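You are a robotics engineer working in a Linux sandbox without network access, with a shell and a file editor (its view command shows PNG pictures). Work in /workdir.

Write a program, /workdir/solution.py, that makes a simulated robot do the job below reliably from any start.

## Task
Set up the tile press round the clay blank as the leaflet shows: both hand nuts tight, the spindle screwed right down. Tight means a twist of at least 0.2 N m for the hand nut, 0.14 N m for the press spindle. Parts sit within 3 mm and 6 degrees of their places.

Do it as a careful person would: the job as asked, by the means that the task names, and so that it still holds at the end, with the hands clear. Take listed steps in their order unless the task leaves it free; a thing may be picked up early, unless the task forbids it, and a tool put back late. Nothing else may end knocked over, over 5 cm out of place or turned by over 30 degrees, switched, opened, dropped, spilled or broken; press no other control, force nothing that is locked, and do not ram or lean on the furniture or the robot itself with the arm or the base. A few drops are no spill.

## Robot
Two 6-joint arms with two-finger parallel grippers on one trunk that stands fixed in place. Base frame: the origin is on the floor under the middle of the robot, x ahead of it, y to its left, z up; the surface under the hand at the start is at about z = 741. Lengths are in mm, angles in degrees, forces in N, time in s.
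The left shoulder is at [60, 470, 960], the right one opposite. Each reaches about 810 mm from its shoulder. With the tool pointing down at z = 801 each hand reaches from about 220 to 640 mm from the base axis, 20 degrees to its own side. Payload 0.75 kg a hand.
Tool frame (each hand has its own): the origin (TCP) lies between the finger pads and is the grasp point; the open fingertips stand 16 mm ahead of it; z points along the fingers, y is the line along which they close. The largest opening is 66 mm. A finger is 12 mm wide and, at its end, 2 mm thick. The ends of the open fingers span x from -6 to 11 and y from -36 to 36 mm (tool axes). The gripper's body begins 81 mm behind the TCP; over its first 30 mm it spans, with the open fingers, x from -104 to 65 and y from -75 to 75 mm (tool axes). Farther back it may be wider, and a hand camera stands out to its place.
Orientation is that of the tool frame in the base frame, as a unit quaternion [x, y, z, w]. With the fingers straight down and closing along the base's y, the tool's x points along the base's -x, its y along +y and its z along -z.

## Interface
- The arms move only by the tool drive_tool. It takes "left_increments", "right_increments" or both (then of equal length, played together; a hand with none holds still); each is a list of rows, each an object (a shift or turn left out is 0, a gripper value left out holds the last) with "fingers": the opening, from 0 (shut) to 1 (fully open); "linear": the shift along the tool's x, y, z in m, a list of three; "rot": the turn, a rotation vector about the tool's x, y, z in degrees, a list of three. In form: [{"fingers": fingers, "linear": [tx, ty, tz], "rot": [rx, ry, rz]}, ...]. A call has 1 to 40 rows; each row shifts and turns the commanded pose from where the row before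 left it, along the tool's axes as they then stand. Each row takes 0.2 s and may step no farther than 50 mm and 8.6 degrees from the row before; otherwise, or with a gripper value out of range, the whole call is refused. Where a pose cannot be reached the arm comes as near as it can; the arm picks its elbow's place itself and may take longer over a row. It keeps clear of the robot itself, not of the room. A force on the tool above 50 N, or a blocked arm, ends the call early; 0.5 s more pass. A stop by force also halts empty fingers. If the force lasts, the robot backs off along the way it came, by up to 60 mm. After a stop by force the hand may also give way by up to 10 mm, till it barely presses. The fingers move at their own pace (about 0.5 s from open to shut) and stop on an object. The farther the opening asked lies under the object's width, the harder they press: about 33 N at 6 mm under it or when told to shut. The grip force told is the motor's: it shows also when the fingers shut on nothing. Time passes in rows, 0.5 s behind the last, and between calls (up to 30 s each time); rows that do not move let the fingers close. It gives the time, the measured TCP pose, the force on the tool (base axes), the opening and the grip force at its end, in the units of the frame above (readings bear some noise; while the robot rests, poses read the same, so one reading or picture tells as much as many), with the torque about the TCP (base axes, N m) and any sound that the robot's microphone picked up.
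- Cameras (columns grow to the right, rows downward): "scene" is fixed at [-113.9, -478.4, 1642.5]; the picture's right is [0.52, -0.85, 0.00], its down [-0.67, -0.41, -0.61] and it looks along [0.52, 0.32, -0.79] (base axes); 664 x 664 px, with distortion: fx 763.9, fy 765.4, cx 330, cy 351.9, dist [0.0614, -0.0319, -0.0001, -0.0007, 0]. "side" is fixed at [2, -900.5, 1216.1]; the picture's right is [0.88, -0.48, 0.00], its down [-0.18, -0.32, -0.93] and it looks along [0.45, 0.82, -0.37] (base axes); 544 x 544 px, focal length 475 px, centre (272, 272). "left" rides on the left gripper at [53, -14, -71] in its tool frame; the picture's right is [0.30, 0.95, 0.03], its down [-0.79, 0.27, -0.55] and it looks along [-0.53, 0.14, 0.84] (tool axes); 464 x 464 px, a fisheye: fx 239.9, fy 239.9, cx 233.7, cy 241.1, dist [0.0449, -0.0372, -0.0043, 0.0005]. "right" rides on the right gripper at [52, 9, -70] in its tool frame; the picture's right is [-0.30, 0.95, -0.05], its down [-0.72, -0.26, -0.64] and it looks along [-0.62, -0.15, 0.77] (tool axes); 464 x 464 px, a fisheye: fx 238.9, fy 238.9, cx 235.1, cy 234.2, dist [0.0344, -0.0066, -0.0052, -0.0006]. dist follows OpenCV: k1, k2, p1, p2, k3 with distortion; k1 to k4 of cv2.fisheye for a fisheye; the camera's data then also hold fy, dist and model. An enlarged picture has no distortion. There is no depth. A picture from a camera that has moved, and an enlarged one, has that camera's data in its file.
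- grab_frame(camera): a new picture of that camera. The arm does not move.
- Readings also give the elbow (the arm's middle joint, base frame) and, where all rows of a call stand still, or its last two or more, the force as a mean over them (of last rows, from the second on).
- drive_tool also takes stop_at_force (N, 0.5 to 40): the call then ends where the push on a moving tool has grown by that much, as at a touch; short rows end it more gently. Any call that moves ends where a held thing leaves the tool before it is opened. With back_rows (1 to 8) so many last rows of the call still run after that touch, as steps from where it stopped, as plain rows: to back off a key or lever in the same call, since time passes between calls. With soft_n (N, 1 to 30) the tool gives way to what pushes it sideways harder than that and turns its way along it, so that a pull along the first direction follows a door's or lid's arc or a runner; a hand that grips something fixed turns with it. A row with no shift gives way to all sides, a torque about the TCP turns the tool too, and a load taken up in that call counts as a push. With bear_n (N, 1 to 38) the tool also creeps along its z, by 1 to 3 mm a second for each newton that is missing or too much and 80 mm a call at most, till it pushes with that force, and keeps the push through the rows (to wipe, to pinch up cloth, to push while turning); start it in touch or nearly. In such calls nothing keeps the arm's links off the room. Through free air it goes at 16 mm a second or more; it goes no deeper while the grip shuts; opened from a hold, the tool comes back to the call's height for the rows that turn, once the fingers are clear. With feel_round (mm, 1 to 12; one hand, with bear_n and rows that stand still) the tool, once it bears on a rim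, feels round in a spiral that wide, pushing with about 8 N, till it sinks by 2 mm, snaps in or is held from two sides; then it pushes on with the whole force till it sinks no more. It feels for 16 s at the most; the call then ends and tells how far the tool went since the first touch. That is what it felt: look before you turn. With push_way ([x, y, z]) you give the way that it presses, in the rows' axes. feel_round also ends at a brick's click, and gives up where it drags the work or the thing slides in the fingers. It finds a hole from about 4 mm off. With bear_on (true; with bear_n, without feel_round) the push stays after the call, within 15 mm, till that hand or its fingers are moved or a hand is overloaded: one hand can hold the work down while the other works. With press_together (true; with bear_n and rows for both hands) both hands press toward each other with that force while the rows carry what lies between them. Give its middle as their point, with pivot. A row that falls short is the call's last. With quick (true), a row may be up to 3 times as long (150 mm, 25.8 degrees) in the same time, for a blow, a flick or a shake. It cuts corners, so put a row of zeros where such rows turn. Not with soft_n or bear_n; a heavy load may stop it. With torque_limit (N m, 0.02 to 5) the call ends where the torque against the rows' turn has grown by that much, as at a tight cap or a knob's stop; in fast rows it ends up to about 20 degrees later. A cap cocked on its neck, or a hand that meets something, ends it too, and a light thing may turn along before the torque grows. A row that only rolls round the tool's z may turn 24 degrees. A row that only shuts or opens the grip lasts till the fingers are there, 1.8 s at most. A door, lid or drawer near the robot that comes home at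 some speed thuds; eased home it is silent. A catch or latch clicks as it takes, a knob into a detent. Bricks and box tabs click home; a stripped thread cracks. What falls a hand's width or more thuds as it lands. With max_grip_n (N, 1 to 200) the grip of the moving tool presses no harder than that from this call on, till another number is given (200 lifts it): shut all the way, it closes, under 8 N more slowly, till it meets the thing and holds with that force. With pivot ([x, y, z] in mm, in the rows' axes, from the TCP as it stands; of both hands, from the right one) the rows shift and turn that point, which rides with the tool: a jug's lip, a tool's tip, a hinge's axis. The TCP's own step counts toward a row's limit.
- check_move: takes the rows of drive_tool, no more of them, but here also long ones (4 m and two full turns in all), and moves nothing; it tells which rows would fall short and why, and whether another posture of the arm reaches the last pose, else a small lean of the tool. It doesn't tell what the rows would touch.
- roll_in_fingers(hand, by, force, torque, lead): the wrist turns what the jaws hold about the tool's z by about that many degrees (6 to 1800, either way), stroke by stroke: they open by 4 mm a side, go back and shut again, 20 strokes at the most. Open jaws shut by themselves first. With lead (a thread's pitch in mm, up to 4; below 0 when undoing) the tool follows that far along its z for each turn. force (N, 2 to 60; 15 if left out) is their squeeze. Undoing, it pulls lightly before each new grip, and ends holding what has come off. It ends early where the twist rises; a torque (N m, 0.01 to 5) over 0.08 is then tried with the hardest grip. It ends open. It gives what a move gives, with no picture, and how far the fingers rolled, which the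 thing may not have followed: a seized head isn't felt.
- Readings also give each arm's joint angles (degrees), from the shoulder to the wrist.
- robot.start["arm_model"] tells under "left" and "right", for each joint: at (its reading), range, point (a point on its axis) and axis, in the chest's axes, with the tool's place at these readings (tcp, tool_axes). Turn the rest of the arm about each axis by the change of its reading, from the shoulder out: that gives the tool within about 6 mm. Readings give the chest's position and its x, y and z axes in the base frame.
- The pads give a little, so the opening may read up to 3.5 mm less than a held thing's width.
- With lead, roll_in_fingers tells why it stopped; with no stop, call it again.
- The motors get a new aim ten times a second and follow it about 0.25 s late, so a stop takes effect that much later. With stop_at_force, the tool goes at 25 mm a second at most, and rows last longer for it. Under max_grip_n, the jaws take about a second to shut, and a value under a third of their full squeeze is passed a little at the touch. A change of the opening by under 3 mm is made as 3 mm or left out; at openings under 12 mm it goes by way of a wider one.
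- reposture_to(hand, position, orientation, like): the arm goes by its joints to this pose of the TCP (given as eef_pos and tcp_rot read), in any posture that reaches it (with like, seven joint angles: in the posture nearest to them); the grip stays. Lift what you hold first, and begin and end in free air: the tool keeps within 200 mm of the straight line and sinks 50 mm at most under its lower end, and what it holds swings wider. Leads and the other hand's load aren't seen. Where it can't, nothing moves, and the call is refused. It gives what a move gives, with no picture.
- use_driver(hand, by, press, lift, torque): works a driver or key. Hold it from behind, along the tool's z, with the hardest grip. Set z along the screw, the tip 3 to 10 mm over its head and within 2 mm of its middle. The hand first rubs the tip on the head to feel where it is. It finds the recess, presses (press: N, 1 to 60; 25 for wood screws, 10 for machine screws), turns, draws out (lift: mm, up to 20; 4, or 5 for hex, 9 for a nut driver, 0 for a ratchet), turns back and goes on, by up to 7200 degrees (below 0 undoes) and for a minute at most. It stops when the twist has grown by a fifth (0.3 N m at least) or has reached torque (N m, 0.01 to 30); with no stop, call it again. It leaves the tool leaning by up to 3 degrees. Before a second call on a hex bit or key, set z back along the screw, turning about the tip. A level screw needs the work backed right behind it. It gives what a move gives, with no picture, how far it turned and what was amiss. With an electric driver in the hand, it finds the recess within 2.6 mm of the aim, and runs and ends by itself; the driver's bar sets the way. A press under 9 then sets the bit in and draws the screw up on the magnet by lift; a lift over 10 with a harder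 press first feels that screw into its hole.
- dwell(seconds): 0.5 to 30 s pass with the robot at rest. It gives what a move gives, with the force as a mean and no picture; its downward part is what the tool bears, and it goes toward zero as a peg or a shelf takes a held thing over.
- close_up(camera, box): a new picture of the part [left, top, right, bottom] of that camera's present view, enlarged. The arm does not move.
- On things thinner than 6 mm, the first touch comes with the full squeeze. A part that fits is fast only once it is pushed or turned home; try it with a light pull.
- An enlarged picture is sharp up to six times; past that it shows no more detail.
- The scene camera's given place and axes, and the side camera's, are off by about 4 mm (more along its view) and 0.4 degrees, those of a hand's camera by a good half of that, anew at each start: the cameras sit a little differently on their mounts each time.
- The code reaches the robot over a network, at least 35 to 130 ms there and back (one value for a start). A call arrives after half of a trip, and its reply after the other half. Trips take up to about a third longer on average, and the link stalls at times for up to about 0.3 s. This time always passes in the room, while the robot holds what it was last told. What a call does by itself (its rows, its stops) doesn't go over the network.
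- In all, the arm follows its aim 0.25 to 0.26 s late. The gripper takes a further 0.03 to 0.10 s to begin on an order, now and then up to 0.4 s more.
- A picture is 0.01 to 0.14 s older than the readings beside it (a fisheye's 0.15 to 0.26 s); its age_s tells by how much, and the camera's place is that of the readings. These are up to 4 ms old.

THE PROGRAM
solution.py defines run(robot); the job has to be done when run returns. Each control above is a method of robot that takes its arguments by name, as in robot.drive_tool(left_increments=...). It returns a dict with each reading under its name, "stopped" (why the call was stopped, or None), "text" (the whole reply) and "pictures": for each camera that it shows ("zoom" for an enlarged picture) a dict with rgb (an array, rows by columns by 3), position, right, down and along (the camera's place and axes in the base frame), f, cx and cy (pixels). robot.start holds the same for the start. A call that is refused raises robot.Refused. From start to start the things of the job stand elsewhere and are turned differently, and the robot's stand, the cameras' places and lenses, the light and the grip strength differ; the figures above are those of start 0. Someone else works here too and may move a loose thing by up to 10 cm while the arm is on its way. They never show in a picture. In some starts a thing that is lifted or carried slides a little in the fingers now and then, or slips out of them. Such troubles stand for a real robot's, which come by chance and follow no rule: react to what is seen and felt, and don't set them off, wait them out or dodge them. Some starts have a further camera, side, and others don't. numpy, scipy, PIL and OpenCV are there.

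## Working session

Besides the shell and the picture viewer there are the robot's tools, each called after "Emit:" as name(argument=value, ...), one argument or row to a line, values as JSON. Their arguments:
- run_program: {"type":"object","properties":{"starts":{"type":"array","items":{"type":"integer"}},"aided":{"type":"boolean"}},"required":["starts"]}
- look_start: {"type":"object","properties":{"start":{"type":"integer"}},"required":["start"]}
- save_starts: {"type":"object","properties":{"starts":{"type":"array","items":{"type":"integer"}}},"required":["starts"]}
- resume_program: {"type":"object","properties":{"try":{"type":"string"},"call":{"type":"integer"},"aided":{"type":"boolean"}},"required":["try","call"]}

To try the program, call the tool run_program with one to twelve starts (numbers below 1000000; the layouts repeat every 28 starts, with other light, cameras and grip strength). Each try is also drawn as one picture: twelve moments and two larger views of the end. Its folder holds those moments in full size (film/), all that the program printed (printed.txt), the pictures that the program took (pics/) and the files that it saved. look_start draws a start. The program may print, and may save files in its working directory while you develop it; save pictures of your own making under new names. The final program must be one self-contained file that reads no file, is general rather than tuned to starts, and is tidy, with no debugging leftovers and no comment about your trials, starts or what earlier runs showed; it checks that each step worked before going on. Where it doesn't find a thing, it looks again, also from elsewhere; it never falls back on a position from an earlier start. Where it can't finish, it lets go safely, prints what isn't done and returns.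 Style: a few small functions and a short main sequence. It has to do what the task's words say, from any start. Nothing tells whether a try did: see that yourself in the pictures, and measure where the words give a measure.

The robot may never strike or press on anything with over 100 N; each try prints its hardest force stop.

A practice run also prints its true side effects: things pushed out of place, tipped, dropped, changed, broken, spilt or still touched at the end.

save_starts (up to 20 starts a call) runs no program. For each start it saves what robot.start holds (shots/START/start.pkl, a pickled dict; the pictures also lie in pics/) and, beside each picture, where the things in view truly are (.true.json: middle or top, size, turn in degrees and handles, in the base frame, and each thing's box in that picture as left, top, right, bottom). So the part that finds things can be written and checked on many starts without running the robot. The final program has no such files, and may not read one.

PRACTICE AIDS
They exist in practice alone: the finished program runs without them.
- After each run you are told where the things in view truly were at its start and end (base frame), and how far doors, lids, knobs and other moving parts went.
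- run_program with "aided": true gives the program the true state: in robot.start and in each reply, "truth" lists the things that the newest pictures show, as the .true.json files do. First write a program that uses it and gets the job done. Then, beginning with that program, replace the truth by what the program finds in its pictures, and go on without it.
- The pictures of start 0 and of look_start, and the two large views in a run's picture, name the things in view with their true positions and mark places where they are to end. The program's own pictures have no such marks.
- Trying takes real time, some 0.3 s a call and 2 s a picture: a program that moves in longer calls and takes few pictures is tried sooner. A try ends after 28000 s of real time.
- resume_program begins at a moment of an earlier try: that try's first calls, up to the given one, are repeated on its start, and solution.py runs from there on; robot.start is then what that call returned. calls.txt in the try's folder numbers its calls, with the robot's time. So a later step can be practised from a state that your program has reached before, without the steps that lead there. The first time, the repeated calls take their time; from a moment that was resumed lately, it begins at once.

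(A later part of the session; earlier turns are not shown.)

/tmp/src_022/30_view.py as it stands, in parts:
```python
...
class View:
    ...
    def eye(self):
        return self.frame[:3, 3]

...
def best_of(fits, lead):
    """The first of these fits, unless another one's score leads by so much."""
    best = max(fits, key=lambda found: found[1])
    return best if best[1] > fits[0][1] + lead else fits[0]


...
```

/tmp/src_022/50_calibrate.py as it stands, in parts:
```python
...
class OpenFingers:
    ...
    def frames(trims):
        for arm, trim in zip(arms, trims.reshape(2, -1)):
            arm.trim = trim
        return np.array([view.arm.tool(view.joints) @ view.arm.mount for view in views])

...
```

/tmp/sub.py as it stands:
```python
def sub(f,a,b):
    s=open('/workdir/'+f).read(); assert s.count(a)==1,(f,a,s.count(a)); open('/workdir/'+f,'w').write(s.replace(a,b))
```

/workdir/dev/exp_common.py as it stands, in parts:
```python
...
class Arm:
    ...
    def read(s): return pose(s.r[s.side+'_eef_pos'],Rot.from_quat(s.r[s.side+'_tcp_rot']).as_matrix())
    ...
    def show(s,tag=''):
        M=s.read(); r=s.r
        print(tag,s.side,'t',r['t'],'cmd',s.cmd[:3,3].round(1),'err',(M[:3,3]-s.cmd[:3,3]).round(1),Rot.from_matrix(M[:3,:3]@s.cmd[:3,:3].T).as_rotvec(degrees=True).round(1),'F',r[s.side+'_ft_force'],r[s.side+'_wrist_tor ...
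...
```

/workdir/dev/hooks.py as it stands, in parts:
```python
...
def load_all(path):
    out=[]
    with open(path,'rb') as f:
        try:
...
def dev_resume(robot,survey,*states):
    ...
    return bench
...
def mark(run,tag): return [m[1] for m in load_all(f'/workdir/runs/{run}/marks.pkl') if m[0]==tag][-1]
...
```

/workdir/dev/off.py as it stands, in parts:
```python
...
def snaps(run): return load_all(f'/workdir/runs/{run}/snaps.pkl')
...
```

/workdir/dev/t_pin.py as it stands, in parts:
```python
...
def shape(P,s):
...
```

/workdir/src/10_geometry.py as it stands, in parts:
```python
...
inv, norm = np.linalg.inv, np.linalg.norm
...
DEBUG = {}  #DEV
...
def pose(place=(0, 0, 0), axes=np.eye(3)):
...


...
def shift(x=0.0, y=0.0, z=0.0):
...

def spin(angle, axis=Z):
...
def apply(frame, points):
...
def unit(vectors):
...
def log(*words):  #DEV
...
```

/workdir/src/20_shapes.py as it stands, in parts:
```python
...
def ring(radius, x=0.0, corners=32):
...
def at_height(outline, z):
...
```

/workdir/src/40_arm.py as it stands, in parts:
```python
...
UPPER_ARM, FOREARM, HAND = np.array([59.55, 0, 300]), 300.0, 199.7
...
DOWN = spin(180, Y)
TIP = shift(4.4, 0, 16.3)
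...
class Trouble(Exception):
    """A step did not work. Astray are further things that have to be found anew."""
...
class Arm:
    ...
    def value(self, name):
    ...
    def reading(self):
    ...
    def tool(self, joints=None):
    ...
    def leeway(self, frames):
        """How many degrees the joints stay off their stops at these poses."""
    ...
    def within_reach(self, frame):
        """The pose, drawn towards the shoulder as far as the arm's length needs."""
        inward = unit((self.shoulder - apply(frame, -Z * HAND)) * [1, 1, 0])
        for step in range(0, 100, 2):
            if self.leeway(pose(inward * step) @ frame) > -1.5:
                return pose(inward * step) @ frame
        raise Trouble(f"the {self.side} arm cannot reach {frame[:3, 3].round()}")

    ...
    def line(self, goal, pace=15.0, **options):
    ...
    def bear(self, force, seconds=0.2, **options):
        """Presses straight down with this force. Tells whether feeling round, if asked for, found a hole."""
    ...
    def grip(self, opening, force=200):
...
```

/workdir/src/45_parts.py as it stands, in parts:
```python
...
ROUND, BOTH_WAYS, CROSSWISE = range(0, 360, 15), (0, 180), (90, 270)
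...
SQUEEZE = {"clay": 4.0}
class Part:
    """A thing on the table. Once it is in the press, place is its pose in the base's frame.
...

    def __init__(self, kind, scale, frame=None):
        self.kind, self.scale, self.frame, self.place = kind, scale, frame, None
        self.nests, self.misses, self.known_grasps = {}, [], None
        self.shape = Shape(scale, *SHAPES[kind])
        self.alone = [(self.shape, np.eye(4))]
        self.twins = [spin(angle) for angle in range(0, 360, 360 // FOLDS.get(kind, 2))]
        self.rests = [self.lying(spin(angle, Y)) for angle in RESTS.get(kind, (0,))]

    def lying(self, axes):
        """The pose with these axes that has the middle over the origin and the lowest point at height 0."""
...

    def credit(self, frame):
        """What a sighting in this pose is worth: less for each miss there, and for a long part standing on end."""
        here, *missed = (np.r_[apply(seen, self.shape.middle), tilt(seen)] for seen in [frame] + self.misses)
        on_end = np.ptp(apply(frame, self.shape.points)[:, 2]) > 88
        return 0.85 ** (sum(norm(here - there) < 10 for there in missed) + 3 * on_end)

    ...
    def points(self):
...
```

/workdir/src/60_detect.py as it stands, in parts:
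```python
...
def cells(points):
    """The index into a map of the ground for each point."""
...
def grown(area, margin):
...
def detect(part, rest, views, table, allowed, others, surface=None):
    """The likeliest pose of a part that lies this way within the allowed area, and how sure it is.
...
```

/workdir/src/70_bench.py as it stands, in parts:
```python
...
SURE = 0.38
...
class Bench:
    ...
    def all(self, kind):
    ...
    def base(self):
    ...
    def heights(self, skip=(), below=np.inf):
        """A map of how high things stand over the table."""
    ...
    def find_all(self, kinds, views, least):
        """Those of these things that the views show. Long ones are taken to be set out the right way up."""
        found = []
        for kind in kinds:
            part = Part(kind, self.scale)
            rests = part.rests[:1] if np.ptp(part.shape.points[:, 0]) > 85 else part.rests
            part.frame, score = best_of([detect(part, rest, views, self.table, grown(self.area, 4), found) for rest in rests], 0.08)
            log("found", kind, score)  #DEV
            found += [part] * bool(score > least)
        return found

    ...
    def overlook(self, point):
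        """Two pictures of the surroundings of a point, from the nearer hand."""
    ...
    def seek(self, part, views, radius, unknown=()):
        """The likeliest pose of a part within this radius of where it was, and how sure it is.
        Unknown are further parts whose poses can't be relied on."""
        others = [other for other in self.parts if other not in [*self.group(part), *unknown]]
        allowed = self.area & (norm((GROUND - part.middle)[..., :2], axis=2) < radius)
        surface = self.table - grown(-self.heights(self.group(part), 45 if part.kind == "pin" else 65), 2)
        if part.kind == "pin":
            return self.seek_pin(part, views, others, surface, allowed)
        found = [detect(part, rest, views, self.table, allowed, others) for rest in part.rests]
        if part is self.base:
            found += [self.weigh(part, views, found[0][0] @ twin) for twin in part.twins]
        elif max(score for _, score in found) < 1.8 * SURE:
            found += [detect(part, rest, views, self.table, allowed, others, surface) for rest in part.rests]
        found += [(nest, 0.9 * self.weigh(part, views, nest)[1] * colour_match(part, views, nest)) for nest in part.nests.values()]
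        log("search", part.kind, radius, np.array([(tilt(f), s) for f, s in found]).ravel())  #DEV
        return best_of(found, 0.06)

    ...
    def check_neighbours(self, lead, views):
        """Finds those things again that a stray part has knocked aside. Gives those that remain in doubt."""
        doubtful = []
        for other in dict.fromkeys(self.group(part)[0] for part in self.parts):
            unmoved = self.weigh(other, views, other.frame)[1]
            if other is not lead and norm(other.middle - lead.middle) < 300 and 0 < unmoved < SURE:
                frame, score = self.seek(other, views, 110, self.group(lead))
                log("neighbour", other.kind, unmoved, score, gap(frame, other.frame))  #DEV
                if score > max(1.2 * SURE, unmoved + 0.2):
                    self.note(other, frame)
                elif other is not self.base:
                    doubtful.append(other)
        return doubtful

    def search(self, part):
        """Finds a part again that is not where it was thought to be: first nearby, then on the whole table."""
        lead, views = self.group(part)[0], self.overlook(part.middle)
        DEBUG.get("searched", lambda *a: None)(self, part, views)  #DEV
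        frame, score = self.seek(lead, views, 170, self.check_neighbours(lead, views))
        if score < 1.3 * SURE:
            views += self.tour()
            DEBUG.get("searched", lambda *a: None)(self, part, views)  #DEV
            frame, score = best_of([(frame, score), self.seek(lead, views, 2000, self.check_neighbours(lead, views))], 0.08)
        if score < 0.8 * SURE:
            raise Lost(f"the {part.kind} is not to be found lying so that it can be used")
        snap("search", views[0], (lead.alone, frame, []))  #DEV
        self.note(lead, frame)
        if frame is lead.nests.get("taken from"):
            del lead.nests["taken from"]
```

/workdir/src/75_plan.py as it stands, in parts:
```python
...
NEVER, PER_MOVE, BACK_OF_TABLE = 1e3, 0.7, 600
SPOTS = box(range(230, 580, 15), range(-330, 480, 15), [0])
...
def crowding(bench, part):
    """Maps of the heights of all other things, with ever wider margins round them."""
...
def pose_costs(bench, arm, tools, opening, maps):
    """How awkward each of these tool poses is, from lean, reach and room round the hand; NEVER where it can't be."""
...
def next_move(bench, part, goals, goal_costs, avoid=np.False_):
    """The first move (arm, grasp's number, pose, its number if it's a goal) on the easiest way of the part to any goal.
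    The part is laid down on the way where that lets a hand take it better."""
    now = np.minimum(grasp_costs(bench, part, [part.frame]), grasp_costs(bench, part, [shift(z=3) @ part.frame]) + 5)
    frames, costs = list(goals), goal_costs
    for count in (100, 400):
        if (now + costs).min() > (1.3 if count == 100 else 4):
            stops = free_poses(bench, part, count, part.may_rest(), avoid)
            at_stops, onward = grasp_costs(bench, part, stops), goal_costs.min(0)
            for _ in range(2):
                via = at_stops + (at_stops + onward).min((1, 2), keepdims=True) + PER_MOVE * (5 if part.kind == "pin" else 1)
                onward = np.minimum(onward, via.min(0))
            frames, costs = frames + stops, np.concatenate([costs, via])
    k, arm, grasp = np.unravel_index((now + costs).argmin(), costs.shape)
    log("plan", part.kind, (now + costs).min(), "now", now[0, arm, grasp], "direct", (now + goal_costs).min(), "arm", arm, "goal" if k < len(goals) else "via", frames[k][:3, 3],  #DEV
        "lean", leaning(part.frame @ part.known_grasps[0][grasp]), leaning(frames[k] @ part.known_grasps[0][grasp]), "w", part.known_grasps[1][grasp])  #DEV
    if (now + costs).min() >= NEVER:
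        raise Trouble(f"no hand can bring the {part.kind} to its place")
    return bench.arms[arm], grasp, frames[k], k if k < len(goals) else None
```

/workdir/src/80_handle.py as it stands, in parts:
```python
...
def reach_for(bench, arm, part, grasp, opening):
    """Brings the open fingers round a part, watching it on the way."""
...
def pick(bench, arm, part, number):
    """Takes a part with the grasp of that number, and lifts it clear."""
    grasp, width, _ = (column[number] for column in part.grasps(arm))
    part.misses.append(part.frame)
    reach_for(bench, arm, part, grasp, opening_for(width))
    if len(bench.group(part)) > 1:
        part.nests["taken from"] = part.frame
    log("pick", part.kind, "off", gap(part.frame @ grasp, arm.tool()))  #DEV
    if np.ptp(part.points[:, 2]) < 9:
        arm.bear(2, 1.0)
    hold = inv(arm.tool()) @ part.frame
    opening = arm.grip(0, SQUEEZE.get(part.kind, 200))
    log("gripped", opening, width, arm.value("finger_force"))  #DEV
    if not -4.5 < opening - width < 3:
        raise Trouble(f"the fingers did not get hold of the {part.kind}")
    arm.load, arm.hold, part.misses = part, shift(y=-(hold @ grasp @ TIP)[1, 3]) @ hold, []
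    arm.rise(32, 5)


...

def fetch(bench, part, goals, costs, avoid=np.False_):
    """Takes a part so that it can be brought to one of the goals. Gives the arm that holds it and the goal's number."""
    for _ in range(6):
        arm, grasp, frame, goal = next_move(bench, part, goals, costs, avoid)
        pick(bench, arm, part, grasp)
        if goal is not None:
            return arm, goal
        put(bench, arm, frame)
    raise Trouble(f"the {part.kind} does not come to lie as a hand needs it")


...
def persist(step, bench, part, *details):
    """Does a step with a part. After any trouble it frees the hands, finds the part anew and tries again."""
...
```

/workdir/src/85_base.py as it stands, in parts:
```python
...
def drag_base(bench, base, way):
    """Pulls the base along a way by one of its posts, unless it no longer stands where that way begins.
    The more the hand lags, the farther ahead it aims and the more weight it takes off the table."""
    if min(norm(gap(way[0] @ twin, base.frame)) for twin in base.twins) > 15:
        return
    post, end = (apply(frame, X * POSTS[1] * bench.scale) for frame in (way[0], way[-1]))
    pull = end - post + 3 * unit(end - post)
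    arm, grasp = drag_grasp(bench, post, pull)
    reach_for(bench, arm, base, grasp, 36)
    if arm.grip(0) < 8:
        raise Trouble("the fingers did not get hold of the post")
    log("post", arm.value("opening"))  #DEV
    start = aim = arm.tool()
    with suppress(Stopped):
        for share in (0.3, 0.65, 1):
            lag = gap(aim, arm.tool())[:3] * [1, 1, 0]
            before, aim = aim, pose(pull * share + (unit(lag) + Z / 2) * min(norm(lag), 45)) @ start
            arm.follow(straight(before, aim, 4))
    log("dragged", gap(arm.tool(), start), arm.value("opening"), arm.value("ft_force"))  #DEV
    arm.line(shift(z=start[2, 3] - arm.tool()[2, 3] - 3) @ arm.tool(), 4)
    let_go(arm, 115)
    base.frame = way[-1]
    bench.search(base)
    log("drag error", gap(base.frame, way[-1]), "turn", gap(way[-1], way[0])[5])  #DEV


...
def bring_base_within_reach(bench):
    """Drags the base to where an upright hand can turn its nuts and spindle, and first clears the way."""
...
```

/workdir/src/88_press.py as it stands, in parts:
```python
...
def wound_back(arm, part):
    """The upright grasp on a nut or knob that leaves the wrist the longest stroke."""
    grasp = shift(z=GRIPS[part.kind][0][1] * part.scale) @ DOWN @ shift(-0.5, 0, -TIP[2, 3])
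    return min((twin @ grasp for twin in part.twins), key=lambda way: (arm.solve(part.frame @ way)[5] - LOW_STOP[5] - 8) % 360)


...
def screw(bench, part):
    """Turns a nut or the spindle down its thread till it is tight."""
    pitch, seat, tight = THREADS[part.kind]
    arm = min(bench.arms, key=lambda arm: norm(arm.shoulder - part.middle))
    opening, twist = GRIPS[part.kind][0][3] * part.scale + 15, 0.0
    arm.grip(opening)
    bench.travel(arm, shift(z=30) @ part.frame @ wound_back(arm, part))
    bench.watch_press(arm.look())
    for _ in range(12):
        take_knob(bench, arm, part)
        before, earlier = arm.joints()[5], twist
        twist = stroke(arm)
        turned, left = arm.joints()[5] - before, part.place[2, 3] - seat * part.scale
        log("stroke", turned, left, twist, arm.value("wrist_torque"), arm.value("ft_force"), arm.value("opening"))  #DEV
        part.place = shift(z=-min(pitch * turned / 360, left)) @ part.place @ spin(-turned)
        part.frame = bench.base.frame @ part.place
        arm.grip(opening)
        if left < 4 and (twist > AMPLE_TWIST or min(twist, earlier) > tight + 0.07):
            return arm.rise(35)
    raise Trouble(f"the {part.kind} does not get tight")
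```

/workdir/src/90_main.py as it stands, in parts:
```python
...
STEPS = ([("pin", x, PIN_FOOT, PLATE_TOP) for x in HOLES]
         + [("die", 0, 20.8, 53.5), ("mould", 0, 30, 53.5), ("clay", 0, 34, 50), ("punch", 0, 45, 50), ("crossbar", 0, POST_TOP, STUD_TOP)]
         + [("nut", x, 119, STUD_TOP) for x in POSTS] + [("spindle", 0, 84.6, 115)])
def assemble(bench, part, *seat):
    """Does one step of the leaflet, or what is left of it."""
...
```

```bash
cd /workdir && cat dev/x_pull.py; cat dev/x_slip.py; grep -v "snap\|lower" runs/030_start101/log.txt | tail -32 | cut -c1-200; ls runs/030_start101; grep -n "held\|left the" runs/030_start101/calls.txt | head; tail -3 runs/030_start101/calls.txt
```

```text
def run(robot):
    bench=dev_resume(robot,'030_start102',mark('030_start102','survey'),[s for s in load_all('/workdir/runs/030_start102/snaps.pkl') if s['state']['t']<358.5][-1]['state'])
    arm=bench.arms[0]; LOGFILE[:]=[]
    way=unit(np.array([46.5,80.5,0])); first=arm.tool()
    for lift in (20,35,50):
        start=aim=arm.tool()
        for d in (0,30,45,60,72):
            before,aim=aim,pose(way*d+Z*lift)@start
            try: arm.follow(straight(before,aim,4))
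            except Stopped as s: log('STOP'); break
            finally: log(lift,d,gap(arm.tool(),start)[:3],arm.value('ft_force'),(arm.joints()-arm.joints(arm.aim))[:3])
        arm.line(shift(z=first[2,3]-arm.tool()[2,3])@arm.tool())

DEBUG['search_truth']=1
_send=Arm.send; _done=[]; _rng=[]
SLIP_KINDS=('die','mould','clay','crossbar','spindle')
def _slip_send(self,rows,aim,**options):
    if not _rng: _rng.append(np.random.default_rng(int(abs(self.aim[0,3])*1000)))
    names=[fr.name for fr in traceback.extract_stack()]
    if self.load and self.load.kind in SLIP_KINDS and self.load not in _done and 'travel' in names and 'insert' in names and len(rows)>4:
        _done.append(self.load); k=int(_rng[0].integers(2,len(rows))); op=min(1,(float(self.value('opening'))+7)/66)
        _send(self,rows[:k-1]+[dict(r,fingers=op) for r in rows[k-1:k+1]],aim,**options); self.aim=self.reading()
        _send(self,[{'fingers':0}],self.aim); log('DROPPED',self.load.kind,k,len(rows))
        raise Stopped('TEST DROP '+self.load.kind)
    return _send(self,rows,aim,**options)
Arm.send=_slip_send
283 locate pin 0.7 [-0.24 -0.08 -0.3   0.06  0.03 -0.08]
283 pick pin off [ 0.79  0.04 -0.68 -0.19  0.04 -0.03]
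284 gripped 6.7 7.97 32.8
295 hold pin 0.64 [-0.5   0.35 -0.09  0.17  0.03 -0.01] 0.64 [-0.5   0.35 -0.09  0.17  0.03 -0.01]
295 locate base 0.63 [-0.03 -1.16 -0.25 -0.28  0.16 -0.13]
299 lined 12.76 [-0.24 -0.15 18.58 -0.2  -0.11  0.28] [ 0.3 -0.8  0.2]
302 felt {'seconds': np.float64(2.5812175950769234)} [-0.07 -0.15 -1.52 -0.21 -0.28  0.1 ] [-1.1  0.1 11. ] 
303 locate base 0.56 [ 0.07 -0.5   0.09  0.11  0.24  0.15]
303 seen [ 0.47 -0.1  -1.69 -0.44 -0.15 -0.05]
307 locate base 0.59 [ 0.16 -0.25  0.19  0.09 -0.22 -0.06]
307 mounted pin 0.6 [ 0.1  -0.12 -0.26  0.13 -0.05  0.61]
307 MARK step 2 die
307 plan die 0.0 now 0.0 direct 0.0 arm 0 goal [459.27 257.08 765.04] lean 0.13 0.18 w 55.81
314 locate die 0.75 [ 0.09 -0.29 -0.16 -0.    0.04 -0.05]
317 locate die 0.71 [-0.19  0.41 -0.19  0.01 -0.02  0.01]
320 locate die 0.7 [-0.24  0.02  0.2   0.02  0.05 -0.17]
320 pick die off [-0.23  0.39  0.82 -0.17 -0.09  0.21]
322 gripped 54.9 55.81 32.5
329 TROUBLE the left arm was stopped: stopped in row 21 (left hand): the held thing left the tool; the commanded pose is now the measured one
346 search die 170 [ 0.    0.   19.78  0.21  0.18  0.  ]
418 search die 2000 [ 0.05  0.21 25.79  0.24  0.18  0.  ]
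418 GIVEN UP Traceback (most recent call last):
  File "solution.py", line 1790, in run
    persist(assemble, bench, next(part for part in bench.all(kind) if part.place is None), *seat)
    ~~~~~~~^^^^^^^^^^^^^^^^^^^^^^^^^^^^^^^^^^^^^^^^^^^^^^^^^^^^^^^^^^^^^^^^^^^^^^^^^^^^^^^^^^^^^^
  File "solution.py", line 1475, in persist
    bench.search(thing)
    ~~~~~~~~~~~~^^^^^^^
  File "solution.py", line 1247, in search
    raise Lost(f"the {part.kind} is not to be found lying so that it can be used")
<run_path>.Lost: the die is not to be found lying so that it can be used

calls.txt
film
film.png
log.txt
marks.pkl
pics
printed.txt
s001.jpg
s002.jpg
s003.jpg
s004.jpg
s005.jpg
s006.jpg
s007.jpg
s008.jpg
s009.jpg
s010.jpg
s011.jpg
s012.jpg
s013.jpg
s014.jpg
s015.jpg
s016.jpg
s017.jpg
s018.jpg
s019.jpg
s020.jpg
s021.jpg
s022.jpg
s023.jpg
s024.jpg
s025.jpg
s026.jpg
s027.jpg
s028.jpg
s029.jpg
s030.jpg
s031.jpg
s032.jpg
searches.pkl
snaps.pkl
solution.py
survey.pkl
trace.pkl
239 426.9 s drive_tool
240 430.8 s drive_tool
241 432.1 s drive_tool
```

```bash
cd /workdir && cat src/20_shapes.py src/65_pins.py src/50_calibrate.py
```

```text
# ---------------------------------------------------------------- shapes

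BEVEL = 0.3


def ring(radius, x=0.0, corners=32):
    angles = (np.arange(corners) + 0.5) * 2 * np.pi / corners
    return np.c_[x + radius * np.cos(angles), radius * np.sin(angles)]


def rect(length, width, x=0.0, y=0.0):
    return np.array([[1, 1], [-1, 1], [-1, -1], [1, -1]]) * [length / 2, width / 2] + [x, y]


def box(xs, ys, zs):
    return np.array([[x, y, z] for x in xs for y in ys for z in zs], float)


def at_height(outline, z):
    return np.c_[outline, np.full(len(outline), float(z))]


def hull(points):
    """A convex solid, as rows of outward normal and offset."""
    return np.unique(ConvexHull(points).equations.round(4), axis=0)


def prism(outline, low, high):
    outline = outline[::max(1, len(outline) // 16)]
    return np.r_[at_height(outline, low), at_height(outline, high)]


def skin(corners, spacing):
    """Points spread over the surface of the convex solid with these corners."""
    shares = np.array([[a, b, 24 - a - b] for a in range(25) for b in range(25 - a)]) / 24
    points = (shares @ corners[ConvexHull(corners).simplices]).reshape(-1, 3)
    return np.r_[corners, points[np.unique((points / spacing).round(), axis=0, return_index=True)[1]]]


def placed(solids, frame):
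    back = inv(frame)
    return [planes @ back for planes in solids]


def distance(points, solids):
    """Roughly how far each point is outside the nearest solid."""
    return np.min([(points @ s[:, :3].T + s[:, 3]).max(1) for s in solids] + [np.full(len(points), 1e3)], 0)


def hidden(points, eye, solids, inset=0.4):
    """Which points the solids hide from the eye."""
    result = np.zeros(len(points), bool)
    for planes in solids:
        near = points @ planes[:, :3].T + planes[:, 3] + inset
        far = planes[:, :3] @ eye + planes[:, 3] + inset
        cross = near / (near - far + 1e-9)
        enter = np.where(near > 0, np.where(far > 0, 2, cross), 0).max(1)
        leave = np.where((near <= 0) & (far > 0), cross, 1).min(1)
        result |= enter < leave
    return result


def edge_samples(start, end, face_a, face_b, smooth=False, weight=1.0):
    """Points on an edge: place, direction, both faces' normals, whether it's on a curved wall, weight."""
    length = norm(end - start)
    count = max(1, int(round(min(length / 2, 2.5 * np.sqrt(length)))))
    points = start + np.outer((np.arange(count) + 0.5) / count, end - start)
    return np.c_[points, np.tile(np.r_[(end - start) / length, face_a, face_b, smooth, weight], (count, 1))]


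def prism_edges(outline, low, high):
    foot, top = at_height(outline, low + BEVEL), at_height(outline, high - BEVEL)
    walls = unit(np.cross(top - np.roll(top, 1, 0), Z))
    for i, wall in enumerate(walls):
        yield edge_samples(top[i - 1], top[i], Z, wall)
        yield edge_samples(foot[i - 1], foot[i], -Z, wall, weight=0.6)
        yield edge_samples(foot[i - 1], top[i - 1], walls[i - 1], wall, smooth=len(outline) > 8)


def mark_edges(outline, z):
    points, face = at_height(outline, z), Z if z else -Z
    return [edge_samples(points[i - 1], points[i], face, face) for i in range(len(points))]


class Shape:
    """Upright prisms (outline, low, high) with marks (outline, height) such as holes on their flat faces.
    Where a prism is hollow or not convex, walls gives the convex prisms that stand in for them all."""

    def __init__(self, scale, prisms, marks=(), walls=None):
        prisms, marks, walls = ([[scale * term for term in item] for item in items] for items in (prisms, marks, walls or prisms))
        self.edges = np.vstack([e for p in prisms for e in prism_edges(*p)] + [e for m in marks for e in mark_edges(*m)])
        self.pieces = [prism(*wall) for wall in walls]
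        self.solids = [hull(piece) for piece in self.pieces]
        self.points = np.vstack([skin(piece, 10) for piece in self.pieces])
        self.middle = Z * self.points[:, 2].max() / 2
        bulk = skin(max(self.pieces, key=lambda piece: ConvexHull(piece).volume), 6)
        self.core = (0.75 * bulk + 0.25 * bulk.mean(0))[::len(bulk) // 30 + 1]

    def visible(self, frame, eye, blockers=()):
        """Places, directions and weights of the edge points that the eye sees."""
        local = apply(inv(frame), eye)
        sight = unit(local - self.edges[:, :3])
        front_a, front_b = (sight * self.edges[:, 6:9]).sum(1) > 0, (sight * self.edges[:, 9:12]).sum(1) > 0
        edges = self.edges[np.where(self.edges[:, 12] > 0, front_a != front_b, front_a | front_b)]
        edges = edges[~hidden(edges[:, :3], local, self.solids)]
        edges = edges[~hidden(apply(frame, edges[:, :3]), eye, blockers)]
        return apply(frame, edges[:, :3]), edges[:, 3:6] @ frame[:3, :3].T, edges[:, 13]


# ---------------------------------------------------------------- finding a fallen pin
# A pin mirrors any colour. It is told by its streaks: parallel edges of its own length that no known part explains.

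ALONG_A_PIN = [box((x - 4, x, x + 4), (-3, 0, 3), [0]) for x in (-13, 0, 13)]
BESIDE_A_PIN = [box((-35, -31, 31, 35), (-3, 0, 3), [0]), box(range(-16, 17, 8), (-15, 15), [0])]


def unexplained(view, known):
    """The pixels away from the edges of known parts and off their slim, shiny pieces."""
    mask = np.ones((view.size, view.size), np.uint8)
    for part in known:
        frame = fit([view], part.alone, part.frame, (2, 2, 1, 0.3, 0.3, 1), 4)[0]
        points, ways, _ = part.shape.visible(frame, view.eye)
        cv2.polylines(mask, np.int32(view.project(points[:, None] + ways[:, None] * [[-2], [2]]).round()), False, 0, 5)
        for piece in part.shape.pieces:
            if np.ptp(piece[:, 0]) < 20:
                cv2.fillConvexPoly(mask, cv2.convexHull(np.int32(view.project(apply(frame, piece)))), 0)
    return mask


def streaks(views, masks, z, angles):
    """For each direction, how clearly the views show a thin light or dark line at this height, within their masks."""
    grid, total, weights = GROUND + Z * z, np.zeros((len(angles), *GROUND.shape[:2]), np.float32), 0.05
    for view, mask in zip(views, masks):
        rgb, seen = view.colours(grid)
        fresh = ~grown(~seen | (cv2.remap(mask, np.float32(view.project(grid)), None, cv2.INTER_NEAREST) == 0), 2)
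        weight = np.float32(unit(view.eye - grid)[..., 2] ** 8 * grown(fresh, 2))
        down, across = np.gradient(np.log(rgb.mean(2, dtype=np.float32) + 30))
        for k, angle in enumerate(np.radians(angles, dtype=np.float32)):
            c, s = np.cos(angle), np.sin(angle)
            slope, askew = (across * c - down * s) * fresh, abs(down * c + across * s)
            line = np.maximum(np.minimum(grown(slope - askew, 4), grown(-slope - askew, 4)), 0)
            total[k] += weight * line ** 2 / (line ** 2 + 0.08 ** 2)
        weights = weights + weight
    return total / weights


def pin_proposals(part, views, known, surface, allowed):
    """The poses at which a pin seems to lie on this map of heights, each with the clearness of its streaks."""
    masks, angles = [unexplained(view, known) for view in views], np.arange(0, 180, 10)
    scores, table = np.zeros((len(angles), *allowed.shape)), surface.min()
    for level in table + np.arange(0, 41, 10):
        borne = allowed & (surface < level + 6) & (grown(surface, 22) > level - 6)
        for k, lines in enumerate(streaks(views, masks, level + 4, angles)):
            along, beside = ([pattern_mean(repeat(lines), apply(spin(angles[k]), points)) for points in pattern]
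                             for pattern in (ALONG_A_PIN, BESIDE_A_PIN))
            scores[k] = np.maximum(scores[k], (np.min(along, 0) - beside[0] - beside[1] / 2) * borne)
    for _ in range(5):
        k, *cell = np.unravel_index(scores.argmax(), scores.shape)
        yield pose(GROUND[tuple(cell)] + Z * table) @ spin(angles[k]) @ part.rests[0], scores.max()
        scores[:, norm(GROUND - GROUND[tuple(cell)], axis=2) < 20] = 0


def lying_pins(part, views, known, surface, allowed):
    """The poses at which a pin may lie that has fallen from where it was onto this map of heights, and how sure each is."""
    blockers = [solid for other in known for solid in other.solids]
    for frame, clear in pin_proposals(part, views, known, surface, allowed):
        near = facing(views, apply(frame, part.shape.middle))
        if near:
            for reach in (6, 2):
                frame, score = settle_on_table(part, near, come_to_rest(part, frame, surface), reach, blockers)
            DEBUG.setdefault("cand", []).append((frame, clear, score))  #DEV
            yield come_to_rest(part, frame, surface), clear + 0.4 * score - norm(gap(frame, part.frame)[:2]) / 1500


def standing_pin(part, views, surface):
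    """The likeliest pose of a pin that has landed on its end, under where it was."""
    feet = (GROUND + Z * surface[..., None])[norm((GROUND - part.middle)[..., :2], axis=2) < 36]
    return slide(views, part.shape, [pose(feet.mean(0))], feet - feet.mean(0))


def empty_hole(views, frame):
    """Whether the views show a black hole where a pin would stand in this pose."""
    mouths = [view.colours(apply(frame, ground_grid((-9, -9), (10, 10), 1, 14)))[0].mean(2) for view in facing(views, frame[:3, 3])]
    return sum(cv2.blur(grey, (5, 5))[6:13, 6:13].min() / (np.median(grey) + 1) - 0.3 for grey in mouths) < 0


# ---------------------------------------------------------------- calibration

NOMINAL_TABLE = 741.0
FINGERTIPS = box((0, 10), (-40, 40), (-10, 20))
FINGER_EDGES = [((-0.43, -0.16, 16.07), (-22.46, 5.91, -46.05)), ((-0.43, -0.16, 16.07), (9.23, 0, 16.67)),
                ((9.23, 0, 16.67), (23.57, 8.07, -58.96)), ((8.94, 1.78, 16.76), (15.84, 15.89, -16.5))]


class OpenFingers:
    """The edges of the open fingers, to be fitted like a shape."""

    def __init__(self, opening):
        self.solids = []
        self.edges = np.vstack([edge_samples(*((np.array(ends) + Y * opening / 2) * [1, side, 1]), Z, Z)
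                                for ends in FINGER_EDGES for side in (1, -1)])

    def visible(self, frame, eye, blockers):
        return apply(frame, self.edges[:, :3]), self.edges[:, 3:6] @ frame[:3, :3].T, self.edges[:, 13]


def calibrate_camera(view):
    """Finds where the camera truly sits on its hand, from the fingers in its picture."""
    fingers, shifts = OpenFingers(view.opening), box(np.arange(-7, 7.1, 0.7), np.arange(-7, 7.1, 0.7), range(-10, 11))
    rough = slide([view], fingers, [view.tool], shifts @ view.tool[:3, :3].T)
    found, score = fit([view], [(fingers, np.eye(4))], rough, [2, 2, 2, 0.02, 0.02, 0.02], 1.5)
    if score > 0.4:
        view.arm.bracket = pose(gap(inv(found) @ view.frame, view.arm.mount)[:3]) @ view.arm.bracket
    return score > 0.4


def ground_grid(low, high, step, z):
    xs, ys = np.meshgrid(np.arange(low[0], high[0], step), np.arange(low[1], high[1], step), indexing="ij")
    return np.stack([xs, ys, np.full(xs.shape, float(z))], -1)


def landmarks(view):
    """Distinct spots on the table: where they seem to lie, their rays in the camera's axes and their looks."""
    low = np.maximum(view.eye[:2] - 380, (180, -520))
    grid = ground_grid(low, np.minimum(view.eye[:2] + 380, (900, 700)), 1, NOMINAL_TABLE + 8)
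    rgb, seen = view.colours(grid)
    grey = np.log(rgb.mean(2, dtype=np.float32) + 20)
    grey = np.clip(150 + 190 * np.arcsinh(4 * (grey - cv2.blur(grey, (71, 71)))) / 3, 0, 255).astype(np.uint8)
    seen = cv2.erode((seen & (unit(view.eye - grid)[..., 2] > 0.6)).astype(np.uint8), np.ones((13, 13)))
    spots, looks = cv2.SIFT_create(1200, contrastThreshold=0.025).detectAndCompute(grey, seen)
    places = at_height(np.reshape([spot.pt[::-1] for spot in spots], (-1, 2)) + low - 0.25, grid[0, 0, 2])
    return places, unit(places - view.eye) @ view.frame[:3, :3], np.array([spot.angle for spot in spots]), looks


def shared_rays(first, second):
    """The rays of the landmarks that two views share."""
    (places, rays, angles, looks), (other_places, other_rays, other_angles, other_looks) = first, second
    if min(len(places), len(other_places)) < 8:
        return np.zeros((0, 6))
    unlike = cdist(looks, other_looks)
    unlike[(cdist(places, other_places) > 120) | (np.cos(np.radians(angles[:, None] - other_angles)) < 0.9)] = 999
    ranked = np.sort(unlike, 1)
    mine = np.flatnonzero((ranked[:, 0] < 0.85 * ranked[:, 1]) & (ranked[:, 0] < 330))
    theirs = unlike.argmin(1)[mine]
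    if len(mine) < 8:
        return np.zeros((0, 6))
    agree = cv2.estimateAffine2D(places[mine, :2], other_places[theirs, :2], ransacReprojThreshold=7)[1].ravel() > 0
    return np.c_[rays[mine], other_rays[theirs]][agree & (agree.sum() >= 7)]


def ray_meetings(frames, pairs, rays):
    """By how much each pair of rays misses, and where they come nearest."""
    eyes = frames[pairs, :3, 3]
    a, b = (np.einsum("nij,nj->ni", frames[pairs[:, k], :3, :3], rays[:, 3 * k:3 * k + 3]) for k in (0, 1))
    normal, baseline = np.cross(a, b), eyes[:, 1] - eyes[:, 0]
    depth = (np.cross(baseline, b) * normal).sum(1) / (normal ** 2).sum(1)
    return (baseline * unit(normal)).sum(1), eyes[:, 0] + a * depth[:, None]


def calibrate_arms(arms, views):
    """Trims the joints' offsets till the views agree. Gives the table's rough height."""
    for view in views:
        view.frame = view.arm.tool(view.joints) @ view.arm.mount
    marks = [landmarks(view) for view in views]
    shared = {(i, j): shared_rays(marks[i], marks[j]) for i in range(len(views)) for j in range(i)
              if norm(views[i].eye - views[j].eye) > 40}
    pairs, rays = np.array([pair for pair in shared for _ in shared[pair]]), np.vstack(list(shared.values()))
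    if len(rays) < 60:
        raise Trouble("the cameras show too little to calibrate the arms by")

    def frames(trims):
        for arm, trim in zip(arms, trims.reshape(2, -1)):
            arm.trim = trim
        return np.array([view.arm.tool(view.joints) @ view.arm.mount for view in views])

    trims, stiffness = np.zeros(24), np.diag(1 / np.tile([2] * 6 + [2] * 3 + [0.25] * 3, 2) ** 2)
    for scale in (20, 10, 6, 4, 2, 1.5, 1, 1, 1):
        miss, places = ray_meetings(frames(trims), pairs, rays)
        rates = np.array([ray_meetings(frames(trims + step), pairs, rays)[0] - miss for step in np.eye(24) / 1e3]) * 1e3
        weighted = rates * 0.25 / (scale ** 2 + miss ** 2)
        trims = trims - np.linalg.solve(weighted @ rates.T + stiffness, weighted @ miss + stiffness @ trims)
    for view, frame in zip(views, frames(trims)):
        view.frame = frame
    DEBUG.update(miss=miss, pairs=pairs)  #DEV
    levels = NOMINAL_TABLE + np.arange(-16, 16.1, 0.5)
    return levels[np.exp(-((places[abs(miss) < 1.5, 2:] - levels) / 2.5) ** 2).sum(0).argmax()]
```

```bash
cd /workdir && python3 - <<'E'
exec(open('dev/sub.py').read())
sub('src/40_arm.py','''        inward = unit((self.shoulder - apply(frame, -Z * HAND)) * [1, 1, 0])
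        for step in range(0, 100, 2):
            if self.leeway(pose(inward * step) @ frame) > -1.5:''','''        inward = unit((self.shoulder - apply(frame, -Z * HAND)) * [1, 1, 0])
        for step in range(0, 100, 2):
            if self.leeway(pose(inward * step) @ frame) > min(self.leeway(self.tool()), 0) - 1.5:''')
sub('src/88_press.py','LOW_STOP[5] - 8) % 360','LOW_STOP[5] - 25) % 360')
sub('src/88_press.py','''    for _ in range(12):
        take_knob''','''    for _ in range(15):
        take_knob''')
# B: rests
sub('src/45_parts.py','''    def __init__(self, kind, scale, frame=None):
        self.kind, self.scale, self.frame, self.place = kind, scale, frame, None
        self.nests, self.misses, self.known_grasps = {}, [], None''','''    def __init__(self, kind, scale, frame=np.eye(4)):
        self.kind, self.scale, self.frame, self.place = kind, scale, frame, None
        self.nests, self.misses, self.lifted, self.known_grasps = {}, [], False, None''')
sub('src/45_parts.py','''    def credit(self, frame):''','''    def likely_rests(self):
        """The ways in which it may be found lying. Long parts stay the right way up till a hand lifts them."""
        return self.rests if self.lifted or np.ptp(self.shape.points[:, 0]) < 85 else self.rests[:1]

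    def credit(self, frame):''')
sub('src/70_bench.py','''        """Those of these things that the views show. Long ones are taken to be set out the right way up."""
        found = []
        for kind in kinds:
            part = Part(kind, self.scale)
            rests = part.rests[:1] if np.ptp(part.shape.points[:, 0]) > 85 else part.rests
            part.frame, score = best_of([detect(part, rest, views, self.table, grown(self.area, 4), found) for rest in rests], 0.08)
''','''        """Those of these things that the views show."""
        found, area = [], grown(self.area, 4)
        for kind in kinds:
            part = Part(kind, self.scale)
            part.frame, score = best_of([detect(part, rest, views, self.table, area, found) for rest in part.likely_rests()], 0.08)
''')
sub('src/70_bench.py','''allowed, others) for rest in part.rests]''','''allowed, others) for rest in part.likely_rests()]''')
sub('src/70_bench.py','''allowed, others, surface) for rest in part.rests]''','''allowed, others, surface) for rest in part.likely_rests()]''')
sub('src/80_handle.py','''    arm.load, arm.hold, part.misses = part, shift(y=-(hold @ grasp @ TIP)[1, 3]) @ hold, []
''','''    arm.load, arm.hold = part, shift(y=-(hold @ grasp @ TIP)[1, 3]) @ hold
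    part.misses, part.lifted = [], True
''')
E
grep -n "32[0-9]\.\|33[0-9]\." runs/030_start101/calls.txt; grep -n " 19[0-9]\.\| 20[0-9]\." runs/034_start110/calls.txt; cat dev/t_search.py
```

```text
181:181 320.4 s dwell
182:182 320.6 s grab_frame
183:183 322.4 s drive_tool
184:184 324.4 s drive_tool
185:185 329.4 s drive_tool
186:186 330.4 s drive_tool
187:187 333.6 s drive_tool
188:188 334.9 s drive_tool
100:100 191.3 s drive_tool
101:101 192.3 s dwell
102:102 192.3 s grab_frame
103:103 197.6 s drive_tool
104:104 202.2 s drive_tool
105:105 207.4 s drive_tool
106:106 208.5 s dwell
107:107 208.5 s grab_frame
108:108 209.9 s drive_tool
exec(open('/workdir/dev/off.py').read())
# t_search.py kinds(comma|all) runprefix...   : replays saved searches
kinds=sys.argv[1]; ims=[]
NAMES={'die':'flower die','mould':'tile mould','clay':'clay blank','punch':'square punch','crossbar':'press crossbar','nut':'hand nut','spindle':'press spindle','pin':'guide pin','base':'press base'}
for run in sys.argv[2:]:
  for path in sorted(glob.glob(f'/workdir/runs/{run}*/searches.pkl')):
    S=load_all(path); run=path.split('/')[-2]; seen={}
    for k,q in enumerate(S):
        kind=q['state']['parts'][q['part']][0]
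        if kinds!='all' and kind not in kinds.split(','): continue
        seen[q['part']]=seen.get(q['part'],0)+1
        if seen[q['part']]>2: continue
        b,p,views,truth=search_case(run,k)
        if kind!='base':
            st=[s for s in STEPS if s[0]==kind][b.all(kind).index(p)]
            p.nests={'seat':b.base.frame@pose(b.scale*np.array([st[1],0,st[2]]))}
        if kind=='pin': p.nests['taken from']=b.all('pin holder')[0].frame@pose(b.scale*PINS_IN_HOLDER[b.all('pin').index(p)])
        print('==',run,k,kind,len(views),[(t['centre'],t.get('yaw'),t.get('tilt')) for t in truth or [] if t['name']==NAMES[kind]])
        lines=[]; _log=log
        def log(*w):
            if w[0]=='neighbour' and w[2]>=SURE or w[0]=='neighbour' and w[2]==0 or w[0]=='search' and w[1]!=kind: return
            _log('   ',*w)
        t=time.time(); f,sc=b.seek(p,views,170 if len(views)<3 else 2000,b.check_neighbours(p,views)); log=_log
        print('     ->',apply(f,p.shape.middle).round(),round(heading(f[:3,0])),round(tilt(f)),round(sc,2),f'{time.time()-t:.0f}s')
```

```bash
cd /workdir && python3 - <<'E'
exec(open('dev/sub.py').read())
sub('src/70_bench.py','''        """Finds those things again that a stray part has knocked aside. Gives those that remain in doubt."""''','''        """Finds the other things again that have been moved, as far as the views show. Gives those that remain in doubt."""''')
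sub('src/70_bench.py','''            if other is not lead and norm(other.middle - lead.middle) < 300 and 0 < unmoved < SURE:''','''            if other is not lead and 0 < unmoved < SURE and min(norm((view.eye - other.middle)[:2]) for view in views) < 280:''')
sub('src/70_bench.py','''    def search(self, part):''','''    def check_spot(self, part, frame):
        """Looks whether all is as it was round the pose that a part is to be moved to."""
        views, before = self.overlook(frame[:3, 3]), grown(self.heights() > 0, 6)
        DEBUG.get("searched", lambda *a: None)(self, part, views)  #DEV
        self.check_neighbours(part, views)
        if self.heights()[~before].any():
            raise Trouble(f"something has been moved where the {part.kind} is to go")

    def search(self, part):''')
sub('src/85_base.py','''        return
    post, end =''','''        return
    bench.check_spot(base, way[-1])
    post, end =''')
sub('src/75_plan.py','''    if (now + costs).min() >= NEVER:
        raise Trouble(f"no hand can bring the {part.kind} to its place")
    return bench.arms[arm], grasp, frames[k], k if k < len(goals) else None''','''    return bench.arms[arm] if (now + costs).min() < NEVER else None, grasp, frames[k], k if k < len(goals) else None''')
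sub('src/75_plan.py','''    The part is laid down on the way where that lets a hand take it better."""''','''    The part is laid down on the way where that lets a hand take it better. Where there is no way, the arm is None."""''')
sub('src/80_handle.py','''def fetch(bench, part, goals, costs, avoid=np.False_):
    """Takes a part so that it can be brought to one of the goals. Gives the arm that holds it and the goal's number."""
    for _ in range(6):
        arm, grasp, frame, goal = next_move(bench, part, goals, costs, avoid)
''','''def draw_free(bench, part):
    """Draws a part that no hand can take towards free room, with the shut fingertips pressed on it."""
    maps, points, pulls = crowding(bench, part), part.points, at_height(ring(45), 0)
    top = points[np.argmax(points[:, 2] - 1.5 * norm((points - part.middle)[:, :2], axis=1))]
    swept = cells(points + np.multiply.outer(np.linspace(0.25, 1, 4), pulls)[:, :, None])
    pull = pulls[np.argmin((maps.mean(2) + 200 * ~bench.area)[swept].mean((0, 2)) + norm(top + pulls - SPOTS.mean(0), axis=1) / 200)]
    tools = np.array([pose(top + 5 * Z) @ spin(yaw) @ spin(lean, Y) @ DOWN @ inv(TIP) for yaw in ROUND for lean in range(-45, 46, 15)])
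    costs = np.array([sum(pose_costs(bench, arm, pose(pull * share) @ tools, 0, maps) for share in (0, 0.5, 1)) for arm in bench.arms])
    log("draw free", top, pull, costs.min())  #DEV
    if costs.min() < NEVER:
        arm = bench.arms[costs.min(1).argmin()]
        reach_for(bench, arm, part, inv(part.frame) @ tools[costs.min(0).argmin()], 30)
        arm.grip(0)
        arm.bear(SQUEEZE.get(part.kind, 6), 1.0)
        arm.line(pose(pull) @ arm.tool(), 3, bear_n=SQUEEZE.get(part.kind, 6), push_way=(-arm.tool()[2, :3]).tolist())
        log("drawn", arm.tool() @ TIP[:, 3], arm.value("ft_force"), DEBUG["said"](arm))  #DEV
        arm.aim = arm.reading()


def fetch(bench, part, goals, costs, avoid=np.False_):
    """Takes a part so that it can be brought to one of the goals. Gives the arm that holds it and the goal's number."""
    for _ in range(6):
        arm, grasp, frame, goal = next_move(bench, part, goals, costs, avoid)
        if arm is None:
            part.misses.append(part.frame)
            draw_free(bench, part)
            raise Trouble(f"no hand could bring the {part.kind} to its place")
        if apply(frame, part.shape.points)[:, 2].min() < bench.table + 2:
            bench.check_spot(part, frame)
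''')
E
cat > dev/x_res.py <<'E'

RES={'030_start101':(329.5,2),'034_start110':(192.4,None)}
def run(robot):
    name=[n for n,(t,_) in RES.items() if abs(robot.start['t']-t)<3][0]; t,first=RES[name]
    bench=dev_resume(robot,name,mark(name,'survey'),[s for s in load_all(f'/workdir/runs/{name}/snaps.pkl') if s['state']['t']<t][-1]['state'])
    for a in bench.arms: a.aim=a.reading()
    for p in bench.all('pin'):
        if p.place is not None: p.nests['taken from']=p.frame
    if first is None:
        bring_base_within_reach(bench); return
    kind,*seat=STEPS[first]; part=next(p for p in bench.all(kind) if p.place is None); part.lifted=True
    arm=min(bench.arms,key=lambda a:norm(a.tool()[:3,3]-bench.base.middle)); part.frame=pose(arm.tool()[:3,3]); n=[0]
    part.nests['seat']=bench.base.frame@pose(bench.scale*np.array([seat[0],0,seat[1]]))
    def step(*a):
        n[0]+=1
        if n[0]==1: raise Trouble('resumed')
        assemble(*a)
    persist(step,bench,part,*seat)
E
grep -n "avoid" src/*.py | cut -c1-170; dev/build.sh dev/hooks.py dev/x_res.py
```

```text
src/75_plan.py:57:def free_poses(bench, part, count, rests, avoid=np.False_):
src/75_plan.py:59:    room = clearance(~grown(~bench.area, 14) & (bench.heights([part]) == 0) & (GROUND[..., 0] < BACK_OF_TABLE) & ~avoid)
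src/75_plan.py:71:def next_move(bench, part, goals, goal_costs, avoid=np.False_):
src/75_plan.py:78:            stops = free_poses(bench, part, count, part.may_rest(), avoid)
src/80_handle.py:105:def fetch(bench, part, goals, costs, avoid=np.False_):
src/80_handle.py:108:        arm, grasp, frame, goal = next_move(bench, part, goals, costs, avoid)
src/80_handle.py:122:def set_aside(bench, part, avoid):
src/80_handle.py:124:    goals = free_poses(bench, part, 150, part.may_rest(), avoid)
```

Emit:
resume_program(
  try="030_start101",
  call=185,
)

```text
start 101: the program ran to its end; ended at 1087 s after 382 calls; force stops 0; side effects: none; picture: runs/035_start101/film.png
truly, at the start (base frame, mm): press base middle [528.0, 11.0, 808.0], turned -89.0 degrees; guide pin middle [357.0, 281.0, 773.0], turned 95.0 degrees; guide pin middle [336.0, 248.0, 773.0], turned 105.0 degrees; flower die middle [477.0, 179.0, 752.0], turned -76.0 degrees; tile mould middle [616.0, 307.0, 755.0], turned 30.0 degrees; clay blank middle [404.0, -152.0, 751.0], turned 91.0 degrees; square punch middle [286.0, -224.0, 759.0], turned 94.0 degrees; press crossbar middle [357.0, 18.0, 755.0], turned -80.0 degrees; hand nut middle [313.0, -165.0, 753.0], turned -66.0 degrees; hand nut middle [426.0, 404.0, 753.0], turned -116.0 degrees; press spindle middle [460.0, -269.0, 761.0], turned -60.0 degrees; pin holder middle [346.0, 264.0, 755.0], turned -122.0 degrees; spindle holder middle [520.0, -198.0, 765.0], turned 46.0 degrees
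truly, at the end (base frame, mm): press base middle [461.0, 256.0, 808.0], turned -83.0 degrees; guide pin middle [457.0, 293.0, 776.0], turned -49.0 degrees; guide pin middle [466.0, 218.0, 776.0], turned 176.0 degrees; flower die middle [462.0, 255.0, 774.0], turned 97.0 degrees; tile mould middle [749.0, 389.0, 755.0], turned -68.0 degrees; clay blank middle [404.0, -152.0, 751.0], turned 91.0 degrees; square punch middle [286.0, -224.0, 759.0], turned 94.0 degrees; press crossbar middle [357.0, 18.0, 755.0], turned -80.0 degrees; hand nut middle [313.0, -165.0, 753.0], turned -66.0 degrees; hand nut middle [426.0, 404.0, 753.0], turned -116.0 degrees; press spindle middle [460.0, -269.0, 761.0], turned -60.0 degrees; pin holder middle [345.0, 265.0, 755.0], turned -123.0 degrees; folded orange t-shirt middle [410.0, 599.0, 755.0]; folded orange t-shirt middle [414.0, 606.0, 775.0]; leaflet middle [791.0, -64.0, 871.0], turned -89.0 degrees
Trying again, as resumed.
Trying again, as no hand could bring the die to its place.
Trying again, as the die is not where it was.
Trying again, as the die has been moved.
Trying again, as the die is not where it was.
Trying again, as the die is not where it was.
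```

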